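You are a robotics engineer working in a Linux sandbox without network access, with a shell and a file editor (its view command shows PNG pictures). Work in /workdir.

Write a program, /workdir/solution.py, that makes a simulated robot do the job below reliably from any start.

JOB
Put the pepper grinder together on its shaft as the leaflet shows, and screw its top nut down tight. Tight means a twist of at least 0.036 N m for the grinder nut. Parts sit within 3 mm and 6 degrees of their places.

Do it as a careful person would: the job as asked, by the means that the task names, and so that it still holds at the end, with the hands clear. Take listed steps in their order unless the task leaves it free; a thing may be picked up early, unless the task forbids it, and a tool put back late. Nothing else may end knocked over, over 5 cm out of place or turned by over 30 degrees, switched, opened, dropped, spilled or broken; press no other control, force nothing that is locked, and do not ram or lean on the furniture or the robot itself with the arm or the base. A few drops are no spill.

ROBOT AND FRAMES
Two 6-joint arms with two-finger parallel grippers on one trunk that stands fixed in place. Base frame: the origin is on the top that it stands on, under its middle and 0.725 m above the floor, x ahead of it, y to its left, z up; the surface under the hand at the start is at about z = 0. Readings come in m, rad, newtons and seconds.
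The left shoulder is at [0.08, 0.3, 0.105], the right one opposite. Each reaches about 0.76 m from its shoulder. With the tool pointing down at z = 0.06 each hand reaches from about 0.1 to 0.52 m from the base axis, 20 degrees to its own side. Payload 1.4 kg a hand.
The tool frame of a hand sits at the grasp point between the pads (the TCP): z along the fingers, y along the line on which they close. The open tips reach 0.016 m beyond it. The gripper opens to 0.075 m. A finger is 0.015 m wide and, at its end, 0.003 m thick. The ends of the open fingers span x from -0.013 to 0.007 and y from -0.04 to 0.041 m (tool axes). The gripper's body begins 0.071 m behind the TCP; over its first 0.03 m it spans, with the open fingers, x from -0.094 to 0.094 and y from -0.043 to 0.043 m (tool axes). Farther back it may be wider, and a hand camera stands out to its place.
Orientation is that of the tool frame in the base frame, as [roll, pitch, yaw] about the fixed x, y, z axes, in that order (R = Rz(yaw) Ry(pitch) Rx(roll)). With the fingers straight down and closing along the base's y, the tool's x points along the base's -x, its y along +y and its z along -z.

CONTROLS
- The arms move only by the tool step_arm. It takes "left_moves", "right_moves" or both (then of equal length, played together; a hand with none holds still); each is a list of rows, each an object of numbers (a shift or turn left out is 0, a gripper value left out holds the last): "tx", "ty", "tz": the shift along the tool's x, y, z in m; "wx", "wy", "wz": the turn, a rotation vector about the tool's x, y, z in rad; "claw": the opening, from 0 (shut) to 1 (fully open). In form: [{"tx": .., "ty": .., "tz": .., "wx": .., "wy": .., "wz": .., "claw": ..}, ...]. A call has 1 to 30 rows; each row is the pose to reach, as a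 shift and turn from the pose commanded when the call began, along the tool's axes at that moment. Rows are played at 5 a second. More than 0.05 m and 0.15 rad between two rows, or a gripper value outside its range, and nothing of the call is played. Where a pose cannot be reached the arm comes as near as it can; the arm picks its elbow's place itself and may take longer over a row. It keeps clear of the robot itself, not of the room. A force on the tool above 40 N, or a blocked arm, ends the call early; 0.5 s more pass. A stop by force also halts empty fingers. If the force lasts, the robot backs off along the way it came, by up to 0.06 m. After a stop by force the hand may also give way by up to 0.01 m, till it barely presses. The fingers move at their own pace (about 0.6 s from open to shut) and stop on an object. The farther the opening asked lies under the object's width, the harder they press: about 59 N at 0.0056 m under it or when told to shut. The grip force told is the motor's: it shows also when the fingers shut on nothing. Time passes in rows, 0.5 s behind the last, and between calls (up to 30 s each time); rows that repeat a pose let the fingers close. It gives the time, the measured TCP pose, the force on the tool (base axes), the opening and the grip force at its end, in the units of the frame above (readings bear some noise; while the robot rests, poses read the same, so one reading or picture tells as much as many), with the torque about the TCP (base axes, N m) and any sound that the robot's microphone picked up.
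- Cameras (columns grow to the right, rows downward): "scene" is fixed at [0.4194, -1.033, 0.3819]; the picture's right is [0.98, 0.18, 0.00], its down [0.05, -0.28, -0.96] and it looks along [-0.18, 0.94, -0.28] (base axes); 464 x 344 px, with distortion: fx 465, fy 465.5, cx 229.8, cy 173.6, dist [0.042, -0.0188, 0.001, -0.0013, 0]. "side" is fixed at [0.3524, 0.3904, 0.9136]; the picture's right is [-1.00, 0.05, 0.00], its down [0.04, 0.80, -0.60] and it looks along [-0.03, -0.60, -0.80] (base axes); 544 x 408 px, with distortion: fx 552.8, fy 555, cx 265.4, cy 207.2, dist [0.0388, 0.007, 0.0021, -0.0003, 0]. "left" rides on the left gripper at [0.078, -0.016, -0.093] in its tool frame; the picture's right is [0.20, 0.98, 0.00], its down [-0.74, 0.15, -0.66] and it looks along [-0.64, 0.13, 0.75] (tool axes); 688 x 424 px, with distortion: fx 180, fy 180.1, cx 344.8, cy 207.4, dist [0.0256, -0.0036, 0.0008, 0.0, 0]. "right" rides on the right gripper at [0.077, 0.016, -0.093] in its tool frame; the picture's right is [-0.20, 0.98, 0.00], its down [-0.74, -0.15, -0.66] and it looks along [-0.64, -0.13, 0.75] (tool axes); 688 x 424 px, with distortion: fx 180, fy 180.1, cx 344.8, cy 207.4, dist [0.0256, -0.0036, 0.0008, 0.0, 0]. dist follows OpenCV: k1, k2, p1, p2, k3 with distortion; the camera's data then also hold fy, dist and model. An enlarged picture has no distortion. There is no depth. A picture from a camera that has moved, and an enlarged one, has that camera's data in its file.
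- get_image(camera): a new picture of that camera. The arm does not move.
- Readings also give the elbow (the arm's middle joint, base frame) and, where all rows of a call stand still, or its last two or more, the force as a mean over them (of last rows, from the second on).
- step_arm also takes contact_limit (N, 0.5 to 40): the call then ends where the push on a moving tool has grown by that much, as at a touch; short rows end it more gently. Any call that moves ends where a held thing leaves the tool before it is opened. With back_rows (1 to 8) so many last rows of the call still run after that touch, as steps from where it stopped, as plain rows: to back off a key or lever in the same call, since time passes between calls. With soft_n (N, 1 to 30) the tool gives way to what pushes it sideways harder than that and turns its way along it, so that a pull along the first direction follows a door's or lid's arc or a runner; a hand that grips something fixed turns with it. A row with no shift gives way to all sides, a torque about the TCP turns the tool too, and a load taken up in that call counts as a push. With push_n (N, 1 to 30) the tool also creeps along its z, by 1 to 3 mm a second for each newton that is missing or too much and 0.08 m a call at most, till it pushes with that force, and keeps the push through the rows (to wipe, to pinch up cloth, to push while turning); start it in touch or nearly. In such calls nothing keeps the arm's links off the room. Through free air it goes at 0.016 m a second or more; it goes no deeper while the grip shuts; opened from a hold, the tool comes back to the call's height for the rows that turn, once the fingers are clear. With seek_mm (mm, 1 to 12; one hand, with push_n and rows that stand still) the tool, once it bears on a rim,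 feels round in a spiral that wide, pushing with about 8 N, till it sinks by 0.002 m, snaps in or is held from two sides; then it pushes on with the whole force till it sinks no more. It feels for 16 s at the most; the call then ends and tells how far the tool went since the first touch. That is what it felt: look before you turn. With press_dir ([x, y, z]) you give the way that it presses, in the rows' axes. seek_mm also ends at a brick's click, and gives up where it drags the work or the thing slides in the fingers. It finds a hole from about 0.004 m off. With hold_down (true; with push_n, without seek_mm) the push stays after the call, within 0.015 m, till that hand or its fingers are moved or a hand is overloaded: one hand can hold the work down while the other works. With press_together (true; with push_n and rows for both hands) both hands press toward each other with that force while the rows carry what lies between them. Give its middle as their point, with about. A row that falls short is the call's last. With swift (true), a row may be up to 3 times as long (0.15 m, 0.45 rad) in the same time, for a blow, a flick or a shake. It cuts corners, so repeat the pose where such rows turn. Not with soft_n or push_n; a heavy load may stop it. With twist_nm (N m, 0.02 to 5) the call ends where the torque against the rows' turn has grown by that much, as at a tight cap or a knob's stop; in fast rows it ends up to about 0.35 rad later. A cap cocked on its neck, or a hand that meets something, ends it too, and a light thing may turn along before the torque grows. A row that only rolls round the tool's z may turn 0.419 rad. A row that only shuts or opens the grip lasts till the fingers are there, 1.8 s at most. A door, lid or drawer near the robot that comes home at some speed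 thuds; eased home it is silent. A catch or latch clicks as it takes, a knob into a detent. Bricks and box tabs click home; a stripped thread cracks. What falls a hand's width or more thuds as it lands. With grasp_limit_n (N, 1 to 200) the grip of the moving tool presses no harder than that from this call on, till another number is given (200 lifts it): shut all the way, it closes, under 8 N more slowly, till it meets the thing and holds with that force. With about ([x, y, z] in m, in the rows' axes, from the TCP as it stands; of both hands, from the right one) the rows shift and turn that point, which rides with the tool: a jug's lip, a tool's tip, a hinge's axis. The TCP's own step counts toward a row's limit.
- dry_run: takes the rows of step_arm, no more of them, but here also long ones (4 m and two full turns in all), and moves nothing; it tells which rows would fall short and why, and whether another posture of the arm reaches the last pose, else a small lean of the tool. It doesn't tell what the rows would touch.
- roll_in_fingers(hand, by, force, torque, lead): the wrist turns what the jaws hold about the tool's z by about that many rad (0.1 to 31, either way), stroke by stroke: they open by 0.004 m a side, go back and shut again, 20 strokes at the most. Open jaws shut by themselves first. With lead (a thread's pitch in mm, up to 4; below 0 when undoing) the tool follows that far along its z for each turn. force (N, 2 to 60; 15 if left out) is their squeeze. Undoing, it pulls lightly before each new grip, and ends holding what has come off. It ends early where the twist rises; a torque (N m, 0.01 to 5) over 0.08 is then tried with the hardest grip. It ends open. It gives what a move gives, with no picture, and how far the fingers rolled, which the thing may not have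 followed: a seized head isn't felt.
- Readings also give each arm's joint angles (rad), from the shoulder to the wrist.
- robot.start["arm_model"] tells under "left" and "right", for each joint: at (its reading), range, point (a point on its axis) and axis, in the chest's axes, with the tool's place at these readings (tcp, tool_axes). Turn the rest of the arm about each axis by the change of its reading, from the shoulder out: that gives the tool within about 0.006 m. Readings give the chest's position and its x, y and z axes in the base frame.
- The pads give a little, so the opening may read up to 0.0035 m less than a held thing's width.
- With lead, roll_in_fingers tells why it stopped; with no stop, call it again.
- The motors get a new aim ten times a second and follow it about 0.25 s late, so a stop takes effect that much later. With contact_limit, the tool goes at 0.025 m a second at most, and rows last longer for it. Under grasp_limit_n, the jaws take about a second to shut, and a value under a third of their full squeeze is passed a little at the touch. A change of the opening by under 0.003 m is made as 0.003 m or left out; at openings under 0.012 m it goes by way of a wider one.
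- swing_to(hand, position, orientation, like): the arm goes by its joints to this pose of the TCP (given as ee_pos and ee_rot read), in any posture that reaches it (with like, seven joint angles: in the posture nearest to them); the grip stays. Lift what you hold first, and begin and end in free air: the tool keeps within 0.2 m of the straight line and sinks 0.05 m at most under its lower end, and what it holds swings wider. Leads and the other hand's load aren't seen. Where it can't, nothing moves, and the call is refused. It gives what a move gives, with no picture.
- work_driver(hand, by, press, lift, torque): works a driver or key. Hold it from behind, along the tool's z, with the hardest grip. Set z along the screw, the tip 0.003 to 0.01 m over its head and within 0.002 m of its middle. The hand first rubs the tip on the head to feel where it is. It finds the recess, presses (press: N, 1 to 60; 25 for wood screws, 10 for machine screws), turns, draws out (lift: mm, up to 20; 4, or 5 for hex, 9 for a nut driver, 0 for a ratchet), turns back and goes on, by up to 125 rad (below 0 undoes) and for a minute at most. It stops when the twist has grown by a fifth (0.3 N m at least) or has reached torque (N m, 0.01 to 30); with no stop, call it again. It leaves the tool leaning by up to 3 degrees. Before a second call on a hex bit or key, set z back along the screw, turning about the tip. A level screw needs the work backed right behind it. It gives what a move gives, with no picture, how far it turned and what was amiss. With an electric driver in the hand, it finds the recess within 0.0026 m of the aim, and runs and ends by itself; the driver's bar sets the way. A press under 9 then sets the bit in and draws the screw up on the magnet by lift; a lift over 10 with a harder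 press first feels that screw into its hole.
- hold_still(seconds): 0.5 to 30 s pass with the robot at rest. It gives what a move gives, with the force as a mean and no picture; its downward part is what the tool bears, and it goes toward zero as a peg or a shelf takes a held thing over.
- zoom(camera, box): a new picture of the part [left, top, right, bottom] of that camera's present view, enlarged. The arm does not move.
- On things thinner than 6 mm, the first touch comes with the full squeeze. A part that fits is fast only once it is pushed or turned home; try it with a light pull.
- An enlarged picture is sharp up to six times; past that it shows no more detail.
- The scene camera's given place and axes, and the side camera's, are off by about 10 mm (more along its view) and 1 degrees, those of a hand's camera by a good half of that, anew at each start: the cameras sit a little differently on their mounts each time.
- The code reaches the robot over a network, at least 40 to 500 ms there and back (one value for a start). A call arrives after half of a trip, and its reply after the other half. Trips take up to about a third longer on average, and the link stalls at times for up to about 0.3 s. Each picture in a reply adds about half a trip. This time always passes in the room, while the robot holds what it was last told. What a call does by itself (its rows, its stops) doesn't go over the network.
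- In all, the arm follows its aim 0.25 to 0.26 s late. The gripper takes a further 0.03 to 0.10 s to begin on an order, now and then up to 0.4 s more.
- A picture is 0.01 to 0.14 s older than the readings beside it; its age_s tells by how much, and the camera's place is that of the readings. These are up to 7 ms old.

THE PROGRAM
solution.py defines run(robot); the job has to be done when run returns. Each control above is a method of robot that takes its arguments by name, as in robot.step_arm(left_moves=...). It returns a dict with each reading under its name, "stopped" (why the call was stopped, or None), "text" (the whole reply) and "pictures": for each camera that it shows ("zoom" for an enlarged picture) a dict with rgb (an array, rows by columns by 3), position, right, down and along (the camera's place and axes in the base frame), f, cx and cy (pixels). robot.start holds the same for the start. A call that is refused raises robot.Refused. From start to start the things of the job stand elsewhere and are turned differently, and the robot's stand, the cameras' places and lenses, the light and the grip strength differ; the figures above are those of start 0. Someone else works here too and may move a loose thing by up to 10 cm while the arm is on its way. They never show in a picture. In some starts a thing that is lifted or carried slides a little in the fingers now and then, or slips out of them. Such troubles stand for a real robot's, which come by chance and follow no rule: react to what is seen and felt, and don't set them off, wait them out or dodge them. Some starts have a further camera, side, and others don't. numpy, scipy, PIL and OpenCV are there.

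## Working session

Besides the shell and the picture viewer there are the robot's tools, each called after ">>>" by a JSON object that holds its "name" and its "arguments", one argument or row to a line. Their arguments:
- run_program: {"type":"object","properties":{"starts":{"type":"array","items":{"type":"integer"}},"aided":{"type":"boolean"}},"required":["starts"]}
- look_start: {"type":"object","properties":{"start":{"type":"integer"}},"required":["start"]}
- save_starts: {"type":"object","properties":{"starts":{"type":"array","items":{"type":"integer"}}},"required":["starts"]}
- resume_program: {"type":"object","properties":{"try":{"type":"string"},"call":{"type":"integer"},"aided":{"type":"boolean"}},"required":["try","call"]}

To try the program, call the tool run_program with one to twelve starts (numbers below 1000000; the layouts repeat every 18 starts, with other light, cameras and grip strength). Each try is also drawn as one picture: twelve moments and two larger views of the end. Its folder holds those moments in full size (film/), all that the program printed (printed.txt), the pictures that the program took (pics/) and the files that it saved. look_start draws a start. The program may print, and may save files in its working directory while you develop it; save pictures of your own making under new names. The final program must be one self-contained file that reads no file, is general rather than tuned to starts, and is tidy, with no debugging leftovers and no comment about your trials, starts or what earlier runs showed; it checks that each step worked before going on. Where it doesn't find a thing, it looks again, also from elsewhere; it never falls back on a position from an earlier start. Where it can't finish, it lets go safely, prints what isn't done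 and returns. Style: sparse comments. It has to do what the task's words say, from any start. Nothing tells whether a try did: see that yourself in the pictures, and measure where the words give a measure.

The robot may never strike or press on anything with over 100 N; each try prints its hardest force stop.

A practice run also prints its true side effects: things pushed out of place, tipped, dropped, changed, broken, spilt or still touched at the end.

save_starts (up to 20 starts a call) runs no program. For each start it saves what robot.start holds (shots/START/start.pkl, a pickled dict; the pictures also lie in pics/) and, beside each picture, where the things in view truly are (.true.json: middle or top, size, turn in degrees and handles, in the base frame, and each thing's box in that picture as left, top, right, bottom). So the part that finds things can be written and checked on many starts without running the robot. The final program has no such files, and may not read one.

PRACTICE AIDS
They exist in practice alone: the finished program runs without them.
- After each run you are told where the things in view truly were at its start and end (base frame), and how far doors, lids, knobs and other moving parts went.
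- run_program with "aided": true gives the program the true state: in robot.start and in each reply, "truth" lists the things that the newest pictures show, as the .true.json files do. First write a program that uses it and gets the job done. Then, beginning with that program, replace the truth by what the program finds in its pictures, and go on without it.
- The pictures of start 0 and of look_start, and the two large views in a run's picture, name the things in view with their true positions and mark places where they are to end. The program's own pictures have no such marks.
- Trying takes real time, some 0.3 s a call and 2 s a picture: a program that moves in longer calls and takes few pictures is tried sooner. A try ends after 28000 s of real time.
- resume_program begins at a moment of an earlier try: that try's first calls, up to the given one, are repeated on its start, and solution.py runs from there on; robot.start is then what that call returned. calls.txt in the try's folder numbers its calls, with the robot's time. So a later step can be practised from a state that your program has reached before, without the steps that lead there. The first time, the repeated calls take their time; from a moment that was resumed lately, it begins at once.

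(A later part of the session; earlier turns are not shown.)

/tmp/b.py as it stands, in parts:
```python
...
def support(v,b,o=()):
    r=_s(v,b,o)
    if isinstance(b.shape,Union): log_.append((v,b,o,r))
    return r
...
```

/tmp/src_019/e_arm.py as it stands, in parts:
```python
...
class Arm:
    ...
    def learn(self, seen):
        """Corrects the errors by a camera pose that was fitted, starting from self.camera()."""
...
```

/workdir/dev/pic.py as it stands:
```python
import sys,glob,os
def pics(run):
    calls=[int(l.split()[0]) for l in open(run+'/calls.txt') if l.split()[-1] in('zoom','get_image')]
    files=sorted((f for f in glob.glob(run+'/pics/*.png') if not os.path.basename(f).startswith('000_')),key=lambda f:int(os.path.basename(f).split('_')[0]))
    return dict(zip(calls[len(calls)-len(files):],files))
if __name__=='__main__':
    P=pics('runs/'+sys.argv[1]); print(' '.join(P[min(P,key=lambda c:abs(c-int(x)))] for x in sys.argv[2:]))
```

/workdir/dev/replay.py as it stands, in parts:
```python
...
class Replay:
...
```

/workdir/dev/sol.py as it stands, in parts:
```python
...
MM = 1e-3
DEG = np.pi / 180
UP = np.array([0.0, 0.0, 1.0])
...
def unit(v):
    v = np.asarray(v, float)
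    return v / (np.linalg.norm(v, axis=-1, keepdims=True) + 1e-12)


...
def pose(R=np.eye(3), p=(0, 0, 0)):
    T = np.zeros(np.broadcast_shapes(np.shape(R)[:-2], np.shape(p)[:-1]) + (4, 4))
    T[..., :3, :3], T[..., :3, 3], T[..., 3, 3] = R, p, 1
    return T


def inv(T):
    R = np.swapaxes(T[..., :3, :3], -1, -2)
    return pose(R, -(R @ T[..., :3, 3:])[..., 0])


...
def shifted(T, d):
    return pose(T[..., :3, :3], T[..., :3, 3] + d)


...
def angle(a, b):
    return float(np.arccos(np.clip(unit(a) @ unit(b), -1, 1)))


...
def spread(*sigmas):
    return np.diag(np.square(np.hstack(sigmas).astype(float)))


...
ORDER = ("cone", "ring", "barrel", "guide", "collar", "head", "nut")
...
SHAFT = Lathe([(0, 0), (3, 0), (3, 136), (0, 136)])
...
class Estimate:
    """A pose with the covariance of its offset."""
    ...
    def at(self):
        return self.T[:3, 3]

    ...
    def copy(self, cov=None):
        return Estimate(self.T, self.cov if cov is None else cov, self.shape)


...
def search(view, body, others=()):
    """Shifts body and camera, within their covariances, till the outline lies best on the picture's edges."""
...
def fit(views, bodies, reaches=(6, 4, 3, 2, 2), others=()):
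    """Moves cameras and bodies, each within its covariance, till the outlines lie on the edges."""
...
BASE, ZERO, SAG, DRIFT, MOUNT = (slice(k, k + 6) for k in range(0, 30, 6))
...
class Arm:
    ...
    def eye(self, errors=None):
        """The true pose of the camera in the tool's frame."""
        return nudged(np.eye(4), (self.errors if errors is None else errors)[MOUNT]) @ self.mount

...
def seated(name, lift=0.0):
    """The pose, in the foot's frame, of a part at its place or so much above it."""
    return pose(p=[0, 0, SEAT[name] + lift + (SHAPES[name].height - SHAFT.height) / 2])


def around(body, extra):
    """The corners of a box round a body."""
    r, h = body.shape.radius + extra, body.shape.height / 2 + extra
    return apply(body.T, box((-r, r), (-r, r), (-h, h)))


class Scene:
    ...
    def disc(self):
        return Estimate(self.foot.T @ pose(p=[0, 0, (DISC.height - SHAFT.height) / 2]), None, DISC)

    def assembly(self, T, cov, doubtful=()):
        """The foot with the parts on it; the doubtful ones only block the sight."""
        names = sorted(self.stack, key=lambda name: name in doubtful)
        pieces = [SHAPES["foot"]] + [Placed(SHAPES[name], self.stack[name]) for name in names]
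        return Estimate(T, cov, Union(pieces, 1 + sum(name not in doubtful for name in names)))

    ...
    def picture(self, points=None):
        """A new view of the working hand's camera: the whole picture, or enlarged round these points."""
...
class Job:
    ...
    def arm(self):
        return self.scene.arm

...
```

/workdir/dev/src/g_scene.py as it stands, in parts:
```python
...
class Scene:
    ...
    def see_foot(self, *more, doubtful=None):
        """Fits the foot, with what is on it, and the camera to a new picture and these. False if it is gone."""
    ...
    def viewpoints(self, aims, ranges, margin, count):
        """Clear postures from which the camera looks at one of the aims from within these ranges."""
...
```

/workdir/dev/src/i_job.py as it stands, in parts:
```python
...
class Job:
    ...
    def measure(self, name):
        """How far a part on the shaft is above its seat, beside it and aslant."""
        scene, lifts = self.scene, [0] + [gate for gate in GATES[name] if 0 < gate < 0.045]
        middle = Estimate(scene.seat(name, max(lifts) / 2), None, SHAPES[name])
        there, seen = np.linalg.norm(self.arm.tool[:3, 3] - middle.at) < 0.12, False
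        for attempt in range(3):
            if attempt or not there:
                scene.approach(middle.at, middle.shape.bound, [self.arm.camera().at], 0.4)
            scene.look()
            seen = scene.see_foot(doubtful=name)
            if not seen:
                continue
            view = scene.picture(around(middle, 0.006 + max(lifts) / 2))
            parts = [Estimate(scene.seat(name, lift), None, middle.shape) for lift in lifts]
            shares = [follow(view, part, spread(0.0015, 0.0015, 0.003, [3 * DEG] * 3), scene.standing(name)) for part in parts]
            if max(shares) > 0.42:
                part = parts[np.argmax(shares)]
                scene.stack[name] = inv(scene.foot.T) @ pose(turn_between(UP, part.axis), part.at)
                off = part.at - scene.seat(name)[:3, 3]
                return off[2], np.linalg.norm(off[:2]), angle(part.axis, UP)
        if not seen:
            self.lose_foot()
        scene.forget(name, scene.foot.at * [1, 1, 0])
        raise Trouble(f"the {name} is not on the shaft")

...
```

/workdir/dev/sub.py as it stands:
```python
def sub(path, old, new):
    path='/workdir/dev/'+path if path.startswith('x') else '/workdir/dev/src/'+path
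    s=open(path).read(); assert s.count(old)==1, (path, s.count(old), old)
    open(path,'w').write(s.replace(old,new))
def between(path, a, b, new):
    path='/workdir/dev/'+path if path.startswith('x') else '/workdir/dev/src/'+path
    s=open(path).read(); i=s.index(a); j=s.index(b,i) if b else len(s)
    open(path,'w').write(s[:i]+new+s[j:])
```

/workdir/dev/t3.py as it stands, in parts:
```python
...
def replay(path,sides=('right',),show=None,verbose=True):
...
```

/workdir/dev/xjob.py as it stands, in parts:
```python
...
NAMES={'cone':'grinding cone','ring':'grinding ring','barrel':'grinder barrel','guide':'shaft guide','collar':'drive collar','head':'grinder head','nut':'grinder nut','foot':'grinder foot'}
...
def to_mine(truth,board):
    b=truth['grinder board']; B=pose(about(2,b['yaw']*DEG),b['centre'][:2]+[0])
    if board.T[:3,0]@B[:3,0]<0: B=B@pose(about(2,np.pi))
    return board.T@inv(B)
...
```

```bash
cd /workdir; cat > /tmp/d.py <<'E'
exec(open('/workdir/dev/replay.py').read())
import collections
cases=pickle.load(open(sys.argv[1],'rb'))
def variant(self,more,mode,tilt):
    mounted, loose = self.mounted(), list(self.loose.values())
    doubtful={'disc':tuple(ORDER),'all':(tuple(ORDER[:3]) if 'guide' in mounted else ()),'nobarrel':tuple(ORDER[:3])}[mode]
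    views, tries = [self._v, *more], []
    cov0=self.arm.cov.copy()
    self.arm.cov[BASE, BASE] += spread([0.3 * MM, 0.3 * MM, MM], [0.05 * DEG] * 3)
    for doubt in (0.0007, 0.006):
        camera, cov = self.arm.camera(), self.foot.cov + spread(doubt, doubt, [0] * 4)
        if tilt:
            J=np.zeros((6,2)); J[3,0]=J[4,1]=1; J[0,1]=.068; J[1,0]=-.068
            cov=cov+J@J.T*(tilt*DEG)**2
        whole, prior = self.assembly(self.foot.T, cov), camera.cov
        for view in views: view.camera = camera
        search(views[0], whole, loose)
        fit(views[:1], [whole], (6, 4), loose)
        sure, camera.cov = self.assembly(whole.T, cov, doubtful), prior
        fit(views, [sure], (6, 4, 3, 2, 2), loose)
        shares, counts = np.array([support(view, sure, loose) for view in views]).T
        tries.append((shares @ counts / (counts.sum() + 10), sure, camera))
        if tries[-1][0] > 0.6: break
    share, sure, camera = max(tries, key=lambda found: found[0])
    self.arm.cov=cov0
    return share,sure,camera
V=[('disc',0),('all',0),('nobarrel',0),('all',.4),('nobarrel',.4)]
out=[]
RR={}
for run,c,n,LT,t in cases:
    R=RR.setdefault(run,None) or Replay(run); RR[run]=R
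    job=R.job(c); s=job.scene
    for k in s.stack: s.stack[k]=shifted(seated(k),s.stack[k][:3,3]*[.7,.7,0]*(k in('ring','barrel')))
    s.arm.load.T=LT
    v0=s.picture(around(s.arm.held,.006)); s._v=s.picture(around(s.disc(),.008))
    B=to_mine(t,s.board); tr=B[:3,:3]@(np.array(t[NAMES[n]]['centre'])-t[NAMES['foot']]['centre'])
    row=[]
    for m,tl in V:
        share,sure,cam=variant(s,[v0],m,tl)
        h=cam.T@inv(s.arm.eye())@LT; a=unit((h[:3,3]-cam.at)*[1,1,0])
        # error of the held part against the shaft at its height
        d=(tr-(h[:3,3]-sure.at))*1e3
        dz=h[2,3]-sure.at[2]; lean=sure.axis*[1,1,0]*dz*1e3
        if t[NAMES['foot']]['tilt']==0: d=d+lean
        row.append([d@a,d@np.cross(UP,a),d[2],share,angle(sure.axis,UP)/DEG])
    out.append((run,c,n,t[NAMES['foot']]['tilt'],np.array(row)))
pickle.dump((V,out),open(sys.argv[1]+'.out','wb'))
E
cat > /tmp/e.py <<'E'
import pickle,numpy as np
np.set_printoptions(precision=2,suppress=True,linewidth=200)
V,a=pickle.load(open('/tmp/cases_019_start0.pkl.out','rb')); a+=pickle.load(open('/tmp/cases_019_start5.pkl.out','rb'))[1]
for n in ['cone','ring','barrel','guide','collar','head','nut']:
    X=np.array([x[4] for x in a if x[2]==n and x[3]==0]); print(n,len(X))
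    for k,v in enumerate(V):
        x=X[:,k]; print('   %-18s'%(v,),'mean',x[:,:3].mean(0),'rms',np.sqrt((x[:,:3]**2).mean(0)),'max',np.abs(x[:,:3]).max(0),'share %.2f min %.2f tilt %.2f'%(x[:,3].mean(),x[:,3].min(),x[:,4].mean()))
for x in a:
    if x[3]: print(x[:4],x[4][:,3],x[4][:,4])
E
time (python /tmp/d.py /tmp/cases_019_start0.pkl & python /tmp/d.py /tmp/cases_019_start5.pkl; wait); python /tmp/e.py
```

```text
cone 16
   ('disc', 0)        mean [-0.14 -0.08 -0.28] rms [0.51 0.35 0.5 ] max [1.18 0.62 0.88] share 0.72 min 0.67 tilt 0.00
   ('all', 0)         mean [-0.14 -0.08 -0.28] rms [0.51 0.35 0.5 ] max [1.18 0.62 0.88] share 0.72 min 0.67 tilt 0.00
   ('nobarrel', 0)    mean [-0.14 -0.08 -0.28] rms [0.51 0.35 0.5 ] max [1.18 0.62 0.88] share 0.72 min 0.67 tilt 0.00
   ('all', 0.4)       mean [-0.66 -0.08 -0.08] rms [1.24 0.35 0.36] max [2.34 0.62 0.77] share 0.72 min 0.66 tilt 0.22
   ('nobarrel', 0.4)  mean [-0.66 -0.08 -0.08] rms [1.24 0.35 0.36] max [2.34 0.62 0.77] share 0.72 min 0.66 tilt 0.22
ring 23
   ('disc', 0)        mean [-0.1  -0.04 -0.21] rms [0.64 0.35 0.54] max [1.56 0.67 1.38] share 0.70 min 0.65 tilt 0.00
   ('all', 0)         mean [-0.09 -0.05 -0.2 ] rms [0.66 0.35 0.51] max [1.67 0.69 1.21] share 0.65 min 0.56 tilt 0.00
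   ('nobarrel', 0)    mean [-0.1  -0.04 -0.21] rms [0.64 0.35 0.54] max [1.56 0.67 1.38] share 0.70 min 0.65 tilt 0.00
   ('all', 0.4)       mean [-0.25 -0.05 -0.14] rms [1.11 0.35 0.48] max [2.36 0.73 1.11] share 0.65 min 0.56 tilt 0.19
   ('nobarrel', 0.4)  mean [-0.39 -0.04 -0.11] rms [1.23 0.35 0.45] max [2.79 0.64 1.05] share 0.70 min 0.65 tilt 0.20
barrel 35
   ('disc', 0)        mean [0.02 0.12 0.04] rms [0.48 0.43 0.43] max [1.36 1.   1.03] share 0.70 min 0.61 tilt 0.00
   ('all', 0)         mean [ 0.44  0.13 -0.13] rms [0.64 0.5  0.64] max [1.49 1.04 1.98] share 0.63 min 0.56 tilt 0.00
   ('nobarrel', 0)    mean [0.02 0.12 0.04] rms [0.48 0.43 0.43] max [1.36 1.   1.03] share 0.70 min 0.61 tilt 0.00
   ('all', 0.4)       mean [0.69 0.14 0.08] rms [1.24 0.52 0.62] max [3.65 1.1  2.03] share 0.63 min 0.55 tilt 0.33
   ('nobarrel', 0.4)  mean [0.27 0.09 0.19] rms [1.03 0.43 0.72] max [2.72 1.01 2.97] share 0.70 min 0.56 tilt 0.28
guide 26
   ('disc', 0)        mean [ 0.4  -0.08  0.1 ] rms [0.93 0.36 0.48] max [1.94 0.86 0.93] share 0.69 min 0.58 tilt 0.00
   ('all', 0)         mean [ 1.39 -0.01 -0.03] rms [1.6  0.43 0.71] max [2.77 1.14 2.23] share 0.60 min 0.54 tilt 0.00
   ('nobarrel', 0)    mean [ 0.4  -0.08  0.1 ] rms [0.93 0.36 0.48] max [1.94 0.86 0.93] share 0.69 min 0.58 tilt 0.00
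   ('all', 0.4)       mean [ 1.44 -0.05 -0.07] rms [1.61 0.44 0.67] max [2.67 1.16 1.49] share 0.60 min 0.55 tilt 0.47
   ('nobarrel', 0.4)  mean [ 0.26 -0.05  0.14] rms [1.2  0.38 0.46] max [2.51 0.86 1.03] share 0.69 min 0.50 tilt 0.29
collar 15
   ('disc', 0)        mean [ 0.04 -0.03 -0.51] rms [0.45 0.37 0.61] max [0.85 0.94 1.07] share 0.67 min 0.54 tilt 0.00
   ('all', 0)         mean [ 0.42  0.02 -0.49] rms [0.76 0.32 0.77] max [2.   0.81 1.56] share 0.60 min 0.46 tilt 0.00
   ('nobarrel', 0)    mean [ 0.42  0.02 -0.49] rms [0.76 0.32 0.77] max [2.   0.81 1.56] share 0.60 min 0.46 tilt 0.00
   ('all', 0.4)       mean [ 0.39 -0.05 -0.51] rms [0.68 0.34 0.75] max [1.65 0.86 1.48] share 0.61 min 0.48 tilt 0.30
   ('nobarrel', 0.4)  mean [ 0.39 -0.05 -0.51] rms [0.68 0.34 0.75] max [1.65 0.86 1.48] share 0.61 min 0.48 tilt 0.30
head 38
   ('disc', 0)        mean [ 0.42  0.04 -0.17] rms [1.21 0.43 0.62] max [4.06 1.04 1.77] share 0.66 min 0.47 tilt 0.00
   ('all', 0)         mean [ 0.51  0.03 -0.38] rms [0.87 0.4  0.58] max [2.24 0.91 1.36] share 0.64 min 0.56 tilt 0.00
   ('nobarrel', 0)    mean [ 0.51  0.03 -0.38] rms [0.87 0.4  0.58] max [2.24 0.91 1.36] share 0.64 min 0.56 tilt 0.00
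   ('all', 0.4)       mean [ 0.62 -0.04 -0.43] rms [1.06 0.47 0.63] max [3.26 1.24 1.67] share 0.65 min 0.52 tilt 0.43
   ('nobarrel', 0.4)  mean [ 0.62 -0.04 -0.43] rms [1.06 0.47 0.63] max [3.26 1.24 1.67] share 0.65 min 0.52 tilt 0.43
nut 16
   ('disc', 0)        mean [-0.23 -0.54 -0.31] rms [0.57 1.02 0.77] max [1.01 2.41 1.59] share 0.57 min 0.43 tilt 0.00
   ('all', 0)         mean [-0.48 -0.44  0.03] rms [0.79 1.08 0.61] max [1.26 1.99 1.2 ] share 0.59 min 0.37 tilt 0.00
   ('nobarrel', 0)    mean [-0.48 -0.44  0.03] rms [0.79 1.08 0.61] max [1.26 1.99 1.2 ] share 0.59 min 0.37 tilt 0.00
   ('all', 0.4)       mean [-0.72 -0.29  0.01] rms [1.03 0.94 0.62] max [1.88 1.85 1.16] share 0.61 min 0.52 tilt 0.54
   ('nobarrel', 0.4)  mean [-0.72 -0.29  0.01] rms [1.03 0.94 0.62] max [1.88 1.85 1.16] share 0.61 min 0.52 tilt 0.54
('019_start2', 364, 'head', 1) [0.77 0.74 0.74 0.75 0.75] [0.   0.   0.   0.53 0.53]
('019_start5', 539, 'barrel', 1) [0.72 0.72 0.72 0.72 0.72] [0.   0.   0.   0.24 0.24]
('019_start5', 608, 'guide', 1) [0.68 0.57 0.68 0.59 0.68] [0.   0.   0.   1.21 0.95]
('019_start5', 615, 'guide', 2) [0.58 0.32 0.58 0.59 0.63] [0.   0.   0.   2.53 1.52]
('019_start11', 446, 'head', 1) [0.36 0.57 0.57 0.59 0.59] [0.  0.  0.  0.4 0.4]
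('019_start11', 464, 'head', 2) [0.33 0.58 0.58 0.58 0.58] [0.   0.   0.   0.68 0.68]
('019_start11', 515, 'head', 2) [0.41 0.62 0.62 0.65 0.65] [0.   0.   0.   0.82 0.82]
('019_start11', 532, 'head', 7) [0.39 0.26 0.26 0.41 0.41] [0.   0.   0.   1.34 1.34]
('019_start11', 553, 'head', 3) [0.38 0.64 0.64 0.63 0.63] [0.   0.   0.   1.23 1.23]
('019_start11', 574, 'head', 1) [0.46 0.63 0.63 0.66 0.66] [0.   0.   0.   0.99 0.99]
real	3m13.720s
user	5m48.469s
sys	0m1.778s
```

```bash
cd /workdir/dev; grep -n "def see_foot" -A26 /tmp/src_019/g_scene.py; cat src/a_base.py | sed -n 1,103p
```

```text
203:    def see_foot(self, *more):
204-        """Fits foot and camera to a picture of the disc and to more from the same posture. False if it is gone."""
205-        views, tries = [self.picture(around(self.disc(), 0.008)), *more], []
206-        others, loose = self.standing("foot"), list(self.loose.values())
207-        self.arm.cov[BASE, BASE] += spread([0.3 * MM, 0.3 * MM, MM], [0.05 * DEG] * 3)
208-        for doubt in (0.0007, 0.006):
209-            camera, cov = self.arm.camera(), self.foot.cov + spread(doubt, doubt, [0] * 4)
210-            whole, prior = self.assembly(self.foot.T, cov), camera.cov
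211-            for view in views:
212-                view.camera = camera
213-            search(views[0], whole, loose)
214-            fit(views[:1], [whole], (6, 4), loose)
215-            foot, camera.cov = Estimate(whole.T, cov, self.foot.shape), prior
216-            others = loose + [Estimate(foot.T @ T, None, SHAPES[name]) for name, T in self.stack.items()]
217-            fit(views, [foot], (8, 6, 4, 3, 2, 2), others)
218-            shares, counts = np.array([support(view, foot, others) for view in views]).T
219-            tries.append((shares @ counts / (counts.sum() + 5), foot, camera))
220-            if tries[-1][0] > 0.55:
221-                break
222-        share, foot, camera = max(tries, key=lambda found: found[0])
223-        if share > 0.35:
224-            self.foot = foot
225-            self.arm.learn(camera)
226-        return share > 0.35
227-
228-    def viewpoints(self, aims, ranges, margin, count):
229-        """Clear postures from which the camera looks at one of the aims from within these ranges."""
"""Assembles the pepper grinder on its shaft and screws the nut tight.

The hand cameras find the board, calibrate the soft arms on its edges and locate each part by
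fitting its outline. Lengths are in metres; poses are 4x4 matrices in the board-anchored base frame.
"""
import copy
from functools import cached_property

import cv2
import numpy as np
from scipy import ndimage
from scipy.sparse import csgraph
from scipy.spatial import ConvexHull
from scipy.spatial.transform import Rotation

MM = 1e-3
DEG = np.pi / 180
UP = np.array([0.0, 0.0, 1.0])


class Trouble(Exception):
    """A step that did not work out."""


def unit(v):
    v = np.asarray(v, float)
    return v / (np.linalg.norm(v, axis=-1, keepdims=True) + 1e-12)


def rot(v):
    return Rotation.from_rotvec(v).as_matrix()


def rotvec(R):
    return Rotation.from_matrix(R).as_rotvec()


def about(axis, angles):
    """Rotations about the x, y or z axis (0, 1, 2)."""
    i, j = (axis + 1) % 3, (axis + 2) % 3
    R = np.zeros(np.shape(angles) + (3, 3))
    R[..., axis, axis] = 1
    R[..., i, i] = R[..., j, j] = np.cos(angles)
    R[..., j, i] = np.sin(angles)
    R[..., i, j] = -R[..., j, i]
    return R


def pose(R=np.eye(3), p=(0, 0, 0)):
    T = np.zeros(np.broadcast_shapes(np.shape(R)[:-2], np.shape(p)[:-1]) + (4, 4))
    T[..., :3, :3], T[..., :3, 3], T[..., 3, 3] = R, p, 1
    return T


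def inv(T):
    R = np.swapaxes(T[..., :3, :3], -1, -2)
    return pose(R, -(R @ T[..., :3, 3:])[..., 0])


def apply(T, points):
    points = np.asarray(points, float)
    if T.ndim > 2 and points.ndim > 1:
        return points @ np.swapaxes(T[..., :3, :3], -1, -2) + T[..., None, :3, 3]
    return points @ np.swapaxes(T[..., :3, :3], -1, -2) + T[..., :3, 3]


def nudged(T, d):
    """T shifted by d[:3] and turned by d[3:] about its own origin, both in world axes."""
    return pose(rot(d[3:]) @ T[:3, :3], T[:3, 3] + d[:3])


def offset(T, origin):
    """The d for which nudged(origin, d) is T."""
    return np.r_[T[:3, 3] - origin[:3, 3], rotvec(T[:3, :3] @ origin[:3, :3].T)]


def shifted(T, d):
    return pose(T[..., :3, :3], T[..., :3, 3] + d)


def turn_between(a, b):
    """The shortest rotation that takes direction a to direction b."""
    axis = np.cross(a, b)
    if np.linalg.norm(axis) < 1e-9:
        axis = np.cross(a, [0.6, 0.8, 0.0])
    return rot(unit(axis) * angle(a, b))


def angle(a, b):
    return float(np.arccos(np.clip(unit(a) @ unit(b), -1, 1)))


def heading(a):
    return np.array([np.cos(a), np.sin(a), 0.0])


def level_frame(axis):
    """The frame with this z axis and a level y axis."""
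    return about(2, np.arctan2(axis[1], axis[0])) @ about(1, angle(axis, UP))


def spread(*sigmas):
    return np.diag(np.square(np.hstack(sigmas).astype(float)))
```

```bash
cd /workdir/dev; cat > /tmp/p.py <<'E'
import sys; sys.path.insert(0,'/workdir/dev')
from sub import *
between('g_scene.py','    def see_foot(','    def viewpoints(','''    def see_foot(self, upper, doubtful=None):
        """Fits the foot, with what is on it, and the camera to this view and one of the disc. False if it is gone."""
        views, loose, tries = [self.picture(around(self.disc(), 0.008)), upper], list(self.loose.values()), []
        self.arm.cov[BASE, BASE] += spread([0.3 * MM, 0.3 * MM, MM], [0.05 * DEG] * 3)
        ahead = unit((self.foot.at - upper.camera.at) * [1, 1, 0])
        rocking = np.r_[np.cross(ahead, UP) * SHAFT.height / 2, ahead]
        for doubt, tilt in ((0.0007, 0), (0.006, DEG)):
            cov = self.foot.cov + spread(doubt, doubt, [0] * 4) + np.outer(rocking, rocking) * tilt ** 2
            camera = self.arm.camera()
            whole, prior = self.assembly(self.foot.T, cov), camera.cov
            for view in views:
                view.camera = camera
            search(views[0], whole, loose)
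            fit(views[:1], [whole], (6, 4), loose)
            sure, camera.cov = self.assembly(whole.T, cov, (doubtful, *ORDER[:3])), prior
            fit(views, [sure], (6, 4, 3, 2, 2), loose)
            shares, counts = np.array([support(view, sure, loose) for view in views]).T
            tries.append((shares @ counts / (counts.sum() + 10) - 0.03 * bool(tries), sure, camera))
            if tries[-1][0] > 0.58:
                break
        share, sure, camera = max(tries, key=lambda found: found[0])
        if share > 0.36:
            x, y, _ = sure.at - sure.axis * SHAFT.height / 2
            self.foot = Estimate(pose(p=[x, y, self.foot.at[2]]), sure.cov * spread(1, 1, [0] * 4), self.foot.shape)
            self.arm.learn(camera)
        return share > 0.36

''')
sub('i_job.py','''            seen = scene.see_foot(doubtful=name)
            if not seen:
                continue
            view = scene.picture(around(middle, 0.006 + max(lifts) / 2))
''','''            view = scene.picture(around(middle, 0.006 + max(lifts) / 2))
            seen = scene.see_foot(view, name)
            if not seen:
                continue
''')
E
python /tmp/p.py; cat src/e_arm.py
```

```text
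SHOULDER = np.array([0.02, 0, 0.105])
UPPER_ARM = np.array([0, 0, 0.264])
FOREARM = np.array([-0.06, 0, 0.245])
WRIST = np.array([0, 0, 0.074])
HAND = np.array([0.044, 0, 0.1663])
ROOT_BALLS, ARM_BALLS = 5, 14

# The arm's errors: its base, joint offsets, sag per N m, what changes with posture, the camera's mount.
BASE, ZERO, SAG, DRIFT, MOUNT = (slice(k, k + 6) for k in range(0, 30, 6))
DRIFT_SIGMA = np.array([0.2, 0.2, 0.2, 0.25, 0.25, 0.25]) * DEG


class Arm:
    """One arm: its kinematics, what is known of its errors, and its motions."""

    def __init__(self, robot, side):
        self.robot, self.side = robot, side
        start = robot.start
        model = start["arm_model"][side]
        self.foot = (np.array(model["point"][0]) + start["chest position"]) * [1, 1, 0]
        limits = np.array(model["range"])[[0, 1, 3, 4, 5, 6]]
        limits[0], limits[4] = np.abs(limits[0]).min() * np.array([-1, 1]), limits[4] - np.pi / 2
        self.low, self.high = limits.T
        self.errors = np.zeros(30)
        self.cov = spread([0.01, 0.01, 0.004], [DEG, DEG, 2 * DEG], [1.5 * DEG] * 6,
                          np.array([1e-3, 0.1, 0.2, 0.6, 0.6, 1e-3]) * DEG, DRIFT_SIGMA,
                          [0.004] * 3, [0.5 * DEG] * 3)
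        self.q = None
        self.take(start)
        self.lens = start["pictures"][side]
        self.mount = inv(self.reading) @ camera_pose(self.lens)
        self.load = None
        self.calibrated = False
        self.find_fingers(self.lens)

    def links(self, q):
        """The places of shoulder, elbow and wrist pitch, the wrist's frame and the tool's pose."""
        yaw = about(2, q[..., 0])
        pitches = [yaw @ about(1, q[..., 1:k].sum(-1)) for k in (2, 3, 4)]
        shoulder = self.foot + yaw @ SHOULDER
        elbow = shoulder + pitches[0] @ UPPER_ARM
        pitch = elbow + pitches[1] @ FOREARM
        wrist = pose(pitches[2], pitch + pitches[2] @ WRIST)
        R = pitches[2] @ about(0, q[..., 4]) @ about(2, q[..., 5])
        return shoulder, elbow, pitch, wrist, pose(R, wrist[..., :3, 3] + R @ HAND)

    def solve(self, T):
        """The joint angles for tool poses; a pose beyond reach gets an elbow angle out of range."""
        R = T[..., :3, :3]
        wrist = T[..., :3, 3] - R @ HAND - self.foot
        yaw = np.arctan2(wrist[..., 1], wrist[..., 0])
        M = about(2, -yaw) @ R
        pitch = np.arctan2(M[..., 0, 2], M[..., 2, 2]) % (2 * np.pi)
        out = np.hypot(wrist[..., 0], wrist[..., 1]) - WRIST[2] * np.sin(pitch) - SHOULDER[0]
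        up = wrist[..., 2] - WRIST[2] * np.cos(pitch) - SHOULDER[2]
        a, b = UPPER_ARM[2], np.linalg.norm(FOREARM)
        bend = np.arccos(np.clip((out ** 2 + up ** 2 - a * a - b * b) / (2 * a * b), -1, 1))
        shoulder = np.arctan2(out, up) - np.arctan2(b * np.sin(bend), a + b * np.cos(bend))
        elbow = bend + np.arctan2(-FOREARM[0], FOREARM[2])
        return np.stack([yaw, shoulder, elbow, pitch - shoulder - elbow,
                         -np.arcsin(np.clip(M[..., 1, 2], -1, 1)), np.arctan2(M[..., 1, 0], M[..., 1, 1])], -1)

    def slack(self, q):
        """How far the joints are from their ends and the arm from being stretched out."""
        return np.minimum(np.minimum(q - self.low, self.high - q).min(-1), q[..., 2] - 0.42)

    def bent(self, q, errors):
        shoulder, elbow, pitch, wrist, tool = self.links(q)
        hand = apply(tool, [-HAND[0], 0, -0.085])
        out = about(2, q[..., 0])[..., :, 0]
        weights = ((elbow, 12.0), (pitch, 8.0), (wrist[..., :3, 3], 5.0), (hand, 7.0))
        torque = np.zeros_like(q)
        for k, joint in enumerate((shoulder, elbow, pitch)):
            torque[..., k + 1] = sum(w * ((p - joint) * out).sum(-1) for p, w in weights[k:])
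        torque[..., 4] = 7.0 * (np.cross(hand - wrist[..., :3, 3], -UP) * wrist[..., :3, 0]).sum(-1)
        return errors[ZERO] + errors[DRIFT] + errors[SAG] * (torque - [0, 6, 5, 0, 0, 0])

    def stand(self, errors):
        return nudged(pose(p=self.foot), errors[BASE]) @ pose(p=-self.foot)

    def tool_at(self, q, errors=None):
        """The true pose of the tool at these joint readings."""
        errors = self.errors if errors is None else errors
        return self.stand(errors) @ self.links(q + self.bent(q, errors))[-1]

    def joints_for(self, T):
        """The joint readings at which the tool truly has this pose."""
        q = self.solve(inv(self.stand(self.errors)) @ T)
        return q - self.bent(q - self.bent(q, self.errors), self.errors)

    def eye(self, errors=None):
        """The true pose of the camera in the tool's frame."""
        return nudged(np.eye(4), (self.errors if errors is None else errors)[MOUNT]) @ self.mount

    def camera_at(self, q, errors=None):
        return self.tool_at(q, errors) @ self.eye(errors)

    @property
    def tool(self):
        return self.tool_at(self.q)

    @property
    def held(self):
        return Estimate(self.tool @ self.load.T, None, self.load.shape)

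    def sensitivity(self):
        here = self.camera_at(self.q)
        return np.array([offset(self.camera_at(self.q, self.errors + 1e-5 * d), here) for d in np.eye(30)]).T / 1e-5

    def camera(self):
        H = self.sensitivity()
        return Estimate(self.camera_at(self.q), H @ self.cov @ H.T + spread([0.15 * MM] * 3, [0.04 * DEG] * 3))

    def learn(self, seen):
        """Corrects the errors by a camera pose that was fitted, starting from self.camera()."""
        H, expected, eye = self.sensitivity(), self.camera(), self.eye()
        gain = self.cov @ H.T @ np.linalg.inv(expected.cov)
        for _ in range(2):
            self.errors = self.errors + gain @ (offset(seen.T, self.camera_at(self.q)))
        self.cov = self.cov - gain @ (expected.cov - seen.cov) @ gain.T
        if self.load:
            self.load.T = self.eye() @ inv(eye) @ self.load.T

    def find_fingers(self, picture):
        """Corrects the camera's mount by where its picture shows the open fingers."""
        view, k = View(picture, Estimate(self.eye())), slice(MOUNT.start, MOUNT.start + 3)
        fingers = Estimate(np.eye(4), spread([0.004] * 3, [1e-4] * 3), gripper_shape(self.width))
        search(view, fingers)
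        fit([view], [fingers], (4, 3, 2, 2, 2))
        if support(view, fingers)[0] > 0.5:
            gain = self.cov[:, k] @ np.linalg.inv(self.cov[k, k] + 4 * fingers.cov[:3, :3] + spread([0.3 * MM] * 3))
            self.errors = self.errors - gain @ fingers.at
            self.cov = self.cov - gain @ self.cov[k]

    def take(self, reply):
        """Takes over the readings of a reply."""
        turn = Rotation.from_euler("xyz", reply[self.side + "_ee_rot"]).as_matrix()
        self.reading = pose(turn, reply[self.side + "_ee_pos"])
        self.width = reply[self.side + "_width"]
        self.squeeze = reply[self.side + "_finger_force"]
        q = self.solve(self.reading)
        if self.q is not None:
            keep = np.ones(30)
            keep[DRIFT] = np.exp(-np.linalg.norm(q - self.q) / 1.5)
            self.errors = self.errors * keep
            self.cov = self.cov * np.outer(keep, keep)
            self.cov[DRIFT, DRIFT] += np.diag((1 - keep[DRIFT] ** 2) * DRIFT_SIGMA ** 2)
        self.q = q

    def balls(self, q, width, coarse=False):
        """Centres and radii of balls that cover the arm, the hand and the fingers, in this order."""
        shoulder, elbow, pitch, wrist, tool = self.links(q + self.bent(q, self.errors))
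        along = np.linspace(0, 1, 6)[:, None]
        centres = [self.foot + np.array([[0.35], [1]]) * (shoulder - self.foot)[..., None, :],
                   shoulder[..., None, :] + along[1:5] * (elbow - shoulder)[..., None, :],
                   elbow[..., None, :] + along * (pitch - elbow)[..., None, :] + 0.03 * np.sin(np.pi * along) * UP,
                   apply(wrist, [[-0.04, 0, 0], [-0.065, 0, 0]])]
        radii = [0.05, 0.05, 0.045, 0.045, 0.045, 0.055, 0.065, 0.06, 0.05, 0.045, 0.045, 0.045, 0.036, 0.036]
        eye = apply(self.eye(), [0, 0, -0.012])
        stalk = np.c_[eye + np.linspace(0.2, 0.8, 6)[:, None] * ([-HAND[0], 0, -0.115] - eye), np.full(6, 0.008)]
        if coarse:
            hand = np.r_[[(*eye, 0.02), (-0.044, 0, -0.085, 0.07), (-0.044, 0, -0.15, 0.035)], stalk[::2],
                         [(x, side * (width / 2 + 0.004), z, r) for side in (-1, 1) for x, z, r in
                          ((-0.002, 0.004, 0.015), (-0.016, -0.022, 0.026), (-0.06, -0.045, 0.035))]]
        else:
            fingers = [(FINGER_BALLS + [0, width / 2, 0, 0]) * [1, side, 1, 1] for side in (-1, 1)]
            hand = np.vstack([[(*eye, 0.017)], stalk, PALM_BALLS, *fingers])
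        centres = np.concatenate(centres + [apply(tool, hand[:, :3])], -2)
        return apply(self.stand(self.errors), centres), np.r_[radii, hand[:, 3]]

    def command(self, rows, **options):
        reply = self.robot.step_arm(**{self.side + "_moves": rows}, **options)
        self.take(reply)
        return reply["stopped"]

    def play(self, path, rest=0, claw=None, **options):
        """Runs through these joint readings, one row each. Returns why it stopped early, if it did."""
        poses = self.links(np.asarray(path))[-1]
        origin = self.reading
        while len(poses):
            steps = inv(origin) @ poses[:30 - rest]
            values = np.c_[steps[:, :3, 3], rotvec(steps[:, :3, :3])]
            count = int(np.argmax(np.r_[np.linalg.norm(values[:, 3:], axis=1) > 2.5, True]))
            rows = [dict(zip(("tx", "ty", "tz", "wx", "wy", "wz"), map(float, v))) for v in values[:count]]
            if claw is not None:
                rows[0]["claw"] = float(np.clip(claw / OPENING, 0, 1))
            origin, poses = poses[count - 1], poses[count:]
            stopped = self.command(rows + rows[-1:] * (0 if len(poses) else rest), **options)
            if stopped:
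                return stopped
        return None

    def swing(self, q, speed=0.035, **options):
        """Goes straight in joint space."""
        path = np.linspace(self.q, q, 40)
        poses = self.links(path)[-1]
        steps = inv(poses[:-1]) @ poses[1:]
        pace = np.maximum(np.linalg.norm(steps[:, :3, 3], axis=1) / speed,
                          np.linalg.norm(rotvec(steps[:, :3, :3]), axis=1) / 0.13).max()
        return self.play(np.linspace(self.q, q, int(pace * 39) + 2)[1:], **options)

    def line(self, T, speed=0.02, start=None):
        """Joint readings along the straight line to a true tool pose."""
        start = self.tool if start is None else start
        d = offset(T, start)
        count = int(max(np.linalg.norm(d[:3]) / speed, np.linalg.norm(d[3:]) / 0.1)) + 1
        return self.joints_for(np.array([nudged(start, d * (k + 1) / count) for k in range(count)]))

    def move(self, T, speed=0.02, **options):
        return self.play(self.line(T, speed), **options)

    def settle(self, T, within=0.5 * MM, tries=4):
        """Corrects the pose till the readings agree with it."""
        for _ in range(tries):
            d = offset(T, self.tool)
            if np.linalg.norm(d[:3]) < within and np.linalg.norm(d[3:]) < 0.7 * DEG:
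                break
            self.move(T, rest=1)

    def shift(self, d, speed=0.02):
        return self.move(shifted(self.tool, d), speed, rest=1)

    def set_claw(self, width, **options):
        return self.command([{"claw": float(np.clip(width / OPENING, 0, 1))}], **options)
```

```bash
cd /workdir/dev; cat > /tmp/p.py <<'E'
import sys; sys.path.insert(0,'/workdir/dev')
from sub import *
sub('g_scene.py','''        share, sure, camera = max(tries, key=lambda found: found[0])
        if share > 0.36:''','''        share, sure, upper.camera = max(tries, key=lambda found: found[0])
        if share > 0.36:''')
sub('g_scene.py','''            self.arm.learn(camera)
        return share > 0.36''','''            self.arm.learn(upper.camera)
        return share > 0.36''')
E
python /tmp/p.py; cd /workdir; (python /tmp/a.py 019_start0 019_start2 019_start4 > /tmp/o1 & python /tmp/a.py 019_start5 019_start10 019_start11 > /tmp/o2; wait); sort /tmp/o1 /tmp/o2
```

```text
('barrel', 'start0') 6 [0.29 0.36 0.19 0.8  2.   0.7  0.49] max [0.7 0.7 0.7]
('barrel', 'start10') 10 [ 0.33 -0.02 -0.03  0.82  2.    0.73  0.47] max [0.9 0.7 0.4]
('barrel', 'start11') 8 [-0.05  0.05 -0.06  0.81  2.    0.73  0.43] max [0.9 0.4 0.5]
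('barrel', 'start2') 4 [-0.22 -0.08  0.52  0.79  2.    0.71  0.49] max [1.4 0.4 0.9]
('barrel', 'start4') 5 [-0.1  -0.24 -0.35  0.77  5.    0.72  0.72] max [0.5 0.8 1. ]
('barrel', 'start5') 6 [-0.28  0.39  0.5   0.74  2.    0.7   0.5 ] max [1.5 1.  1.9]
('collar', 'start0') 3 [ 0.77  0.   -0.42  0.72  2.    0.58  0.94] max [1.7 0.7 1.6]
('collar', 'start10') 2 [-0.43  0.04 -0.28  0.73  2.    0.72  0.59] max [0.5 0.2 0.6]
('collar', 'start11') 2 [ 1.55  0.2  -1.19  0.74  2.    0.59  0.78] max [1.8 0.3 1.3]
('collar', 'start2') 2 [ 0.36  0.03 -1.02  0.75  2.    0.58  0.98] max [0.6 0.4 1.5]
('collar', 'start4') 4 [ 0.25 -0.34 -0.09  0.76  2.    0.65  0.72] max [0.4 0.8 0.3]
('collar', 'start5') 2 [ 0.28  0.79 -0.48  0.72  2.    0.6   0.79] max [0.3 1.4 0.6]
('cone', 'start0') 2 [ 0.07 -0.13 -0.83  0.51 35.    0.69  2.68] max [0.1 0.2 0.8]
('cone', 'start10') 4 [ 0.29 -0.14 -0.33  0.55 35.    0.77  2.53] max [0.7 0.5 0.6]
('cone', 'start11') 2 [-0.36  0.4  -0.37  0.61 35.    0.72  2.59] max [0.8 0.4 0.5]
('cone', 'start2') 2 [ 0.05 -0.43  0.03  0.78  2.    0.71  0.38] max [0.1 0.6 0.5]
('cone', 'start4') 4 [-0.82 -0.29 -0.02  0.57 35.    0.77  2.64] max [1.2 0.6 0.5]
('cone', 'start5') 2 [ 0.18  0.39 -0.4   0.55 35.    0.72  2.48] max [0.3 0.5 0.9]
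('guide', 'start0') 4 [ 0.91  0.26 -0.1   0.74  2.    0.72  0.59] max [1.9 0.5 0.9]
('guide', 'start10') 4 [ 0.68 -0.23  0.12  0.78  2.    0.76  0.53] max [1.6 0.5 0.8]
('guide', 'start11') 5 [0.44 0.14 0.22 0.78 2.   0.7  0.51] max [1.9 0.3 0.6]
('guide', 'start2') 3 [ 0.24 -0.21  0.09  0.76  2.    0.71  0.55] max [0.5 0.5 0.3]
('guide', 'start4') 4 [ 0.36 -0.35  0.5   0.75  2.    0.73  0.55] max [1.4 0.7 0.8]
('guide', 'start5') 9 [ 0.15 -0.01 -0.07  0.76  2.    0.68  0.6 ] max [1.3 0.8 1.3]
('head', 'start0') 4 [ 0.83  0.18 -0.07  0.79  2.    0.6   0.81] max [2.2 0.4 1.3]
('head', 'start10') 4 [ 0.47  0.14 -0.39  0.82  2.    0.66  0.63] max [1.1 0.7 0.7]
('head', 'start11') 10 [ 1.3  -0.11 -0.64  0.81  2.    0.6   0.73] max [2.2 0.8 1. ]
('head', 'start2') 10 [ 0.17  0.04 -0.02  0.81  2.    0.74  0.66] max [1.4 0.9 0.7]
('head', 'start4') 8 [ 0.17  0.18 -0.46  0.8   2.    0.68  0.6 ] max [0.5 0.7 0.8]
('head', 'start5') 5 [-0.09  0.39 -0.34  0.81  2.    0.65  0.66] max [0.7 0.8 1. ]
('nut', 'start0') 4 [ 0.05 -1.24 -0.25  0.66 18.5   0.57  2.32] max [1.1 2.7 1.2]
('nut', 'start10') 2 [-1.25 -1.52  0.68  0.75  2.    0.66  0.75] max [1.3 1.6 0.8]
('nut', 'start11') 3 [-0.52 -0.33  0.54  0.73  2.    0.66  0.62] max [0.9 1.8 0.9]
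('nut', 'start2') 2 [ 0.11 -2.8  -0.58  0.73  2.    0.63  0.95] max [0.9 4.1 0.9]
('nut', 'start4') 3 [-1.03  0.44 -0.12  0.65 13.    0.6   1.36] max [1.2 1.1 0.5]
('nut', 'start5') 2 [-0.27  0.48 -0.66  0.73  2.    0.57  0.98] max [0.6 0.8 1.2]
('ring', 'start0') 3 [-0.5   0.2   0.16  0.73  2.    0.69  0.52] max [0.9 0.3 0.7]
('ring', 'start10') 4 [ 0.55 -0.36 -0.26  0.75  2.    0.73  0.51] max [1.3 0.4 0.3]
('ring', 'start11') 5 [-0.14  0.24 -0.2   0.74  2.    0.71  0.52] max [0.5 0.4 0.7]
('ring', 'start2') 3 [-0.48 -0.5   0.07  0.8   2.    0.71  0.51] max [0.9 0.6 0.3]
('ring', 'start4') 3 [-0.77 -0.3  -0.01  0.76  2.    0.74  0.53] max [1.6 0.7 0.3]
('ring', 'start5') 5 [ 0.31  0.21 -0.7   0.76  2.    0.71  0.51] max [0.7 0.5 1.4]
```

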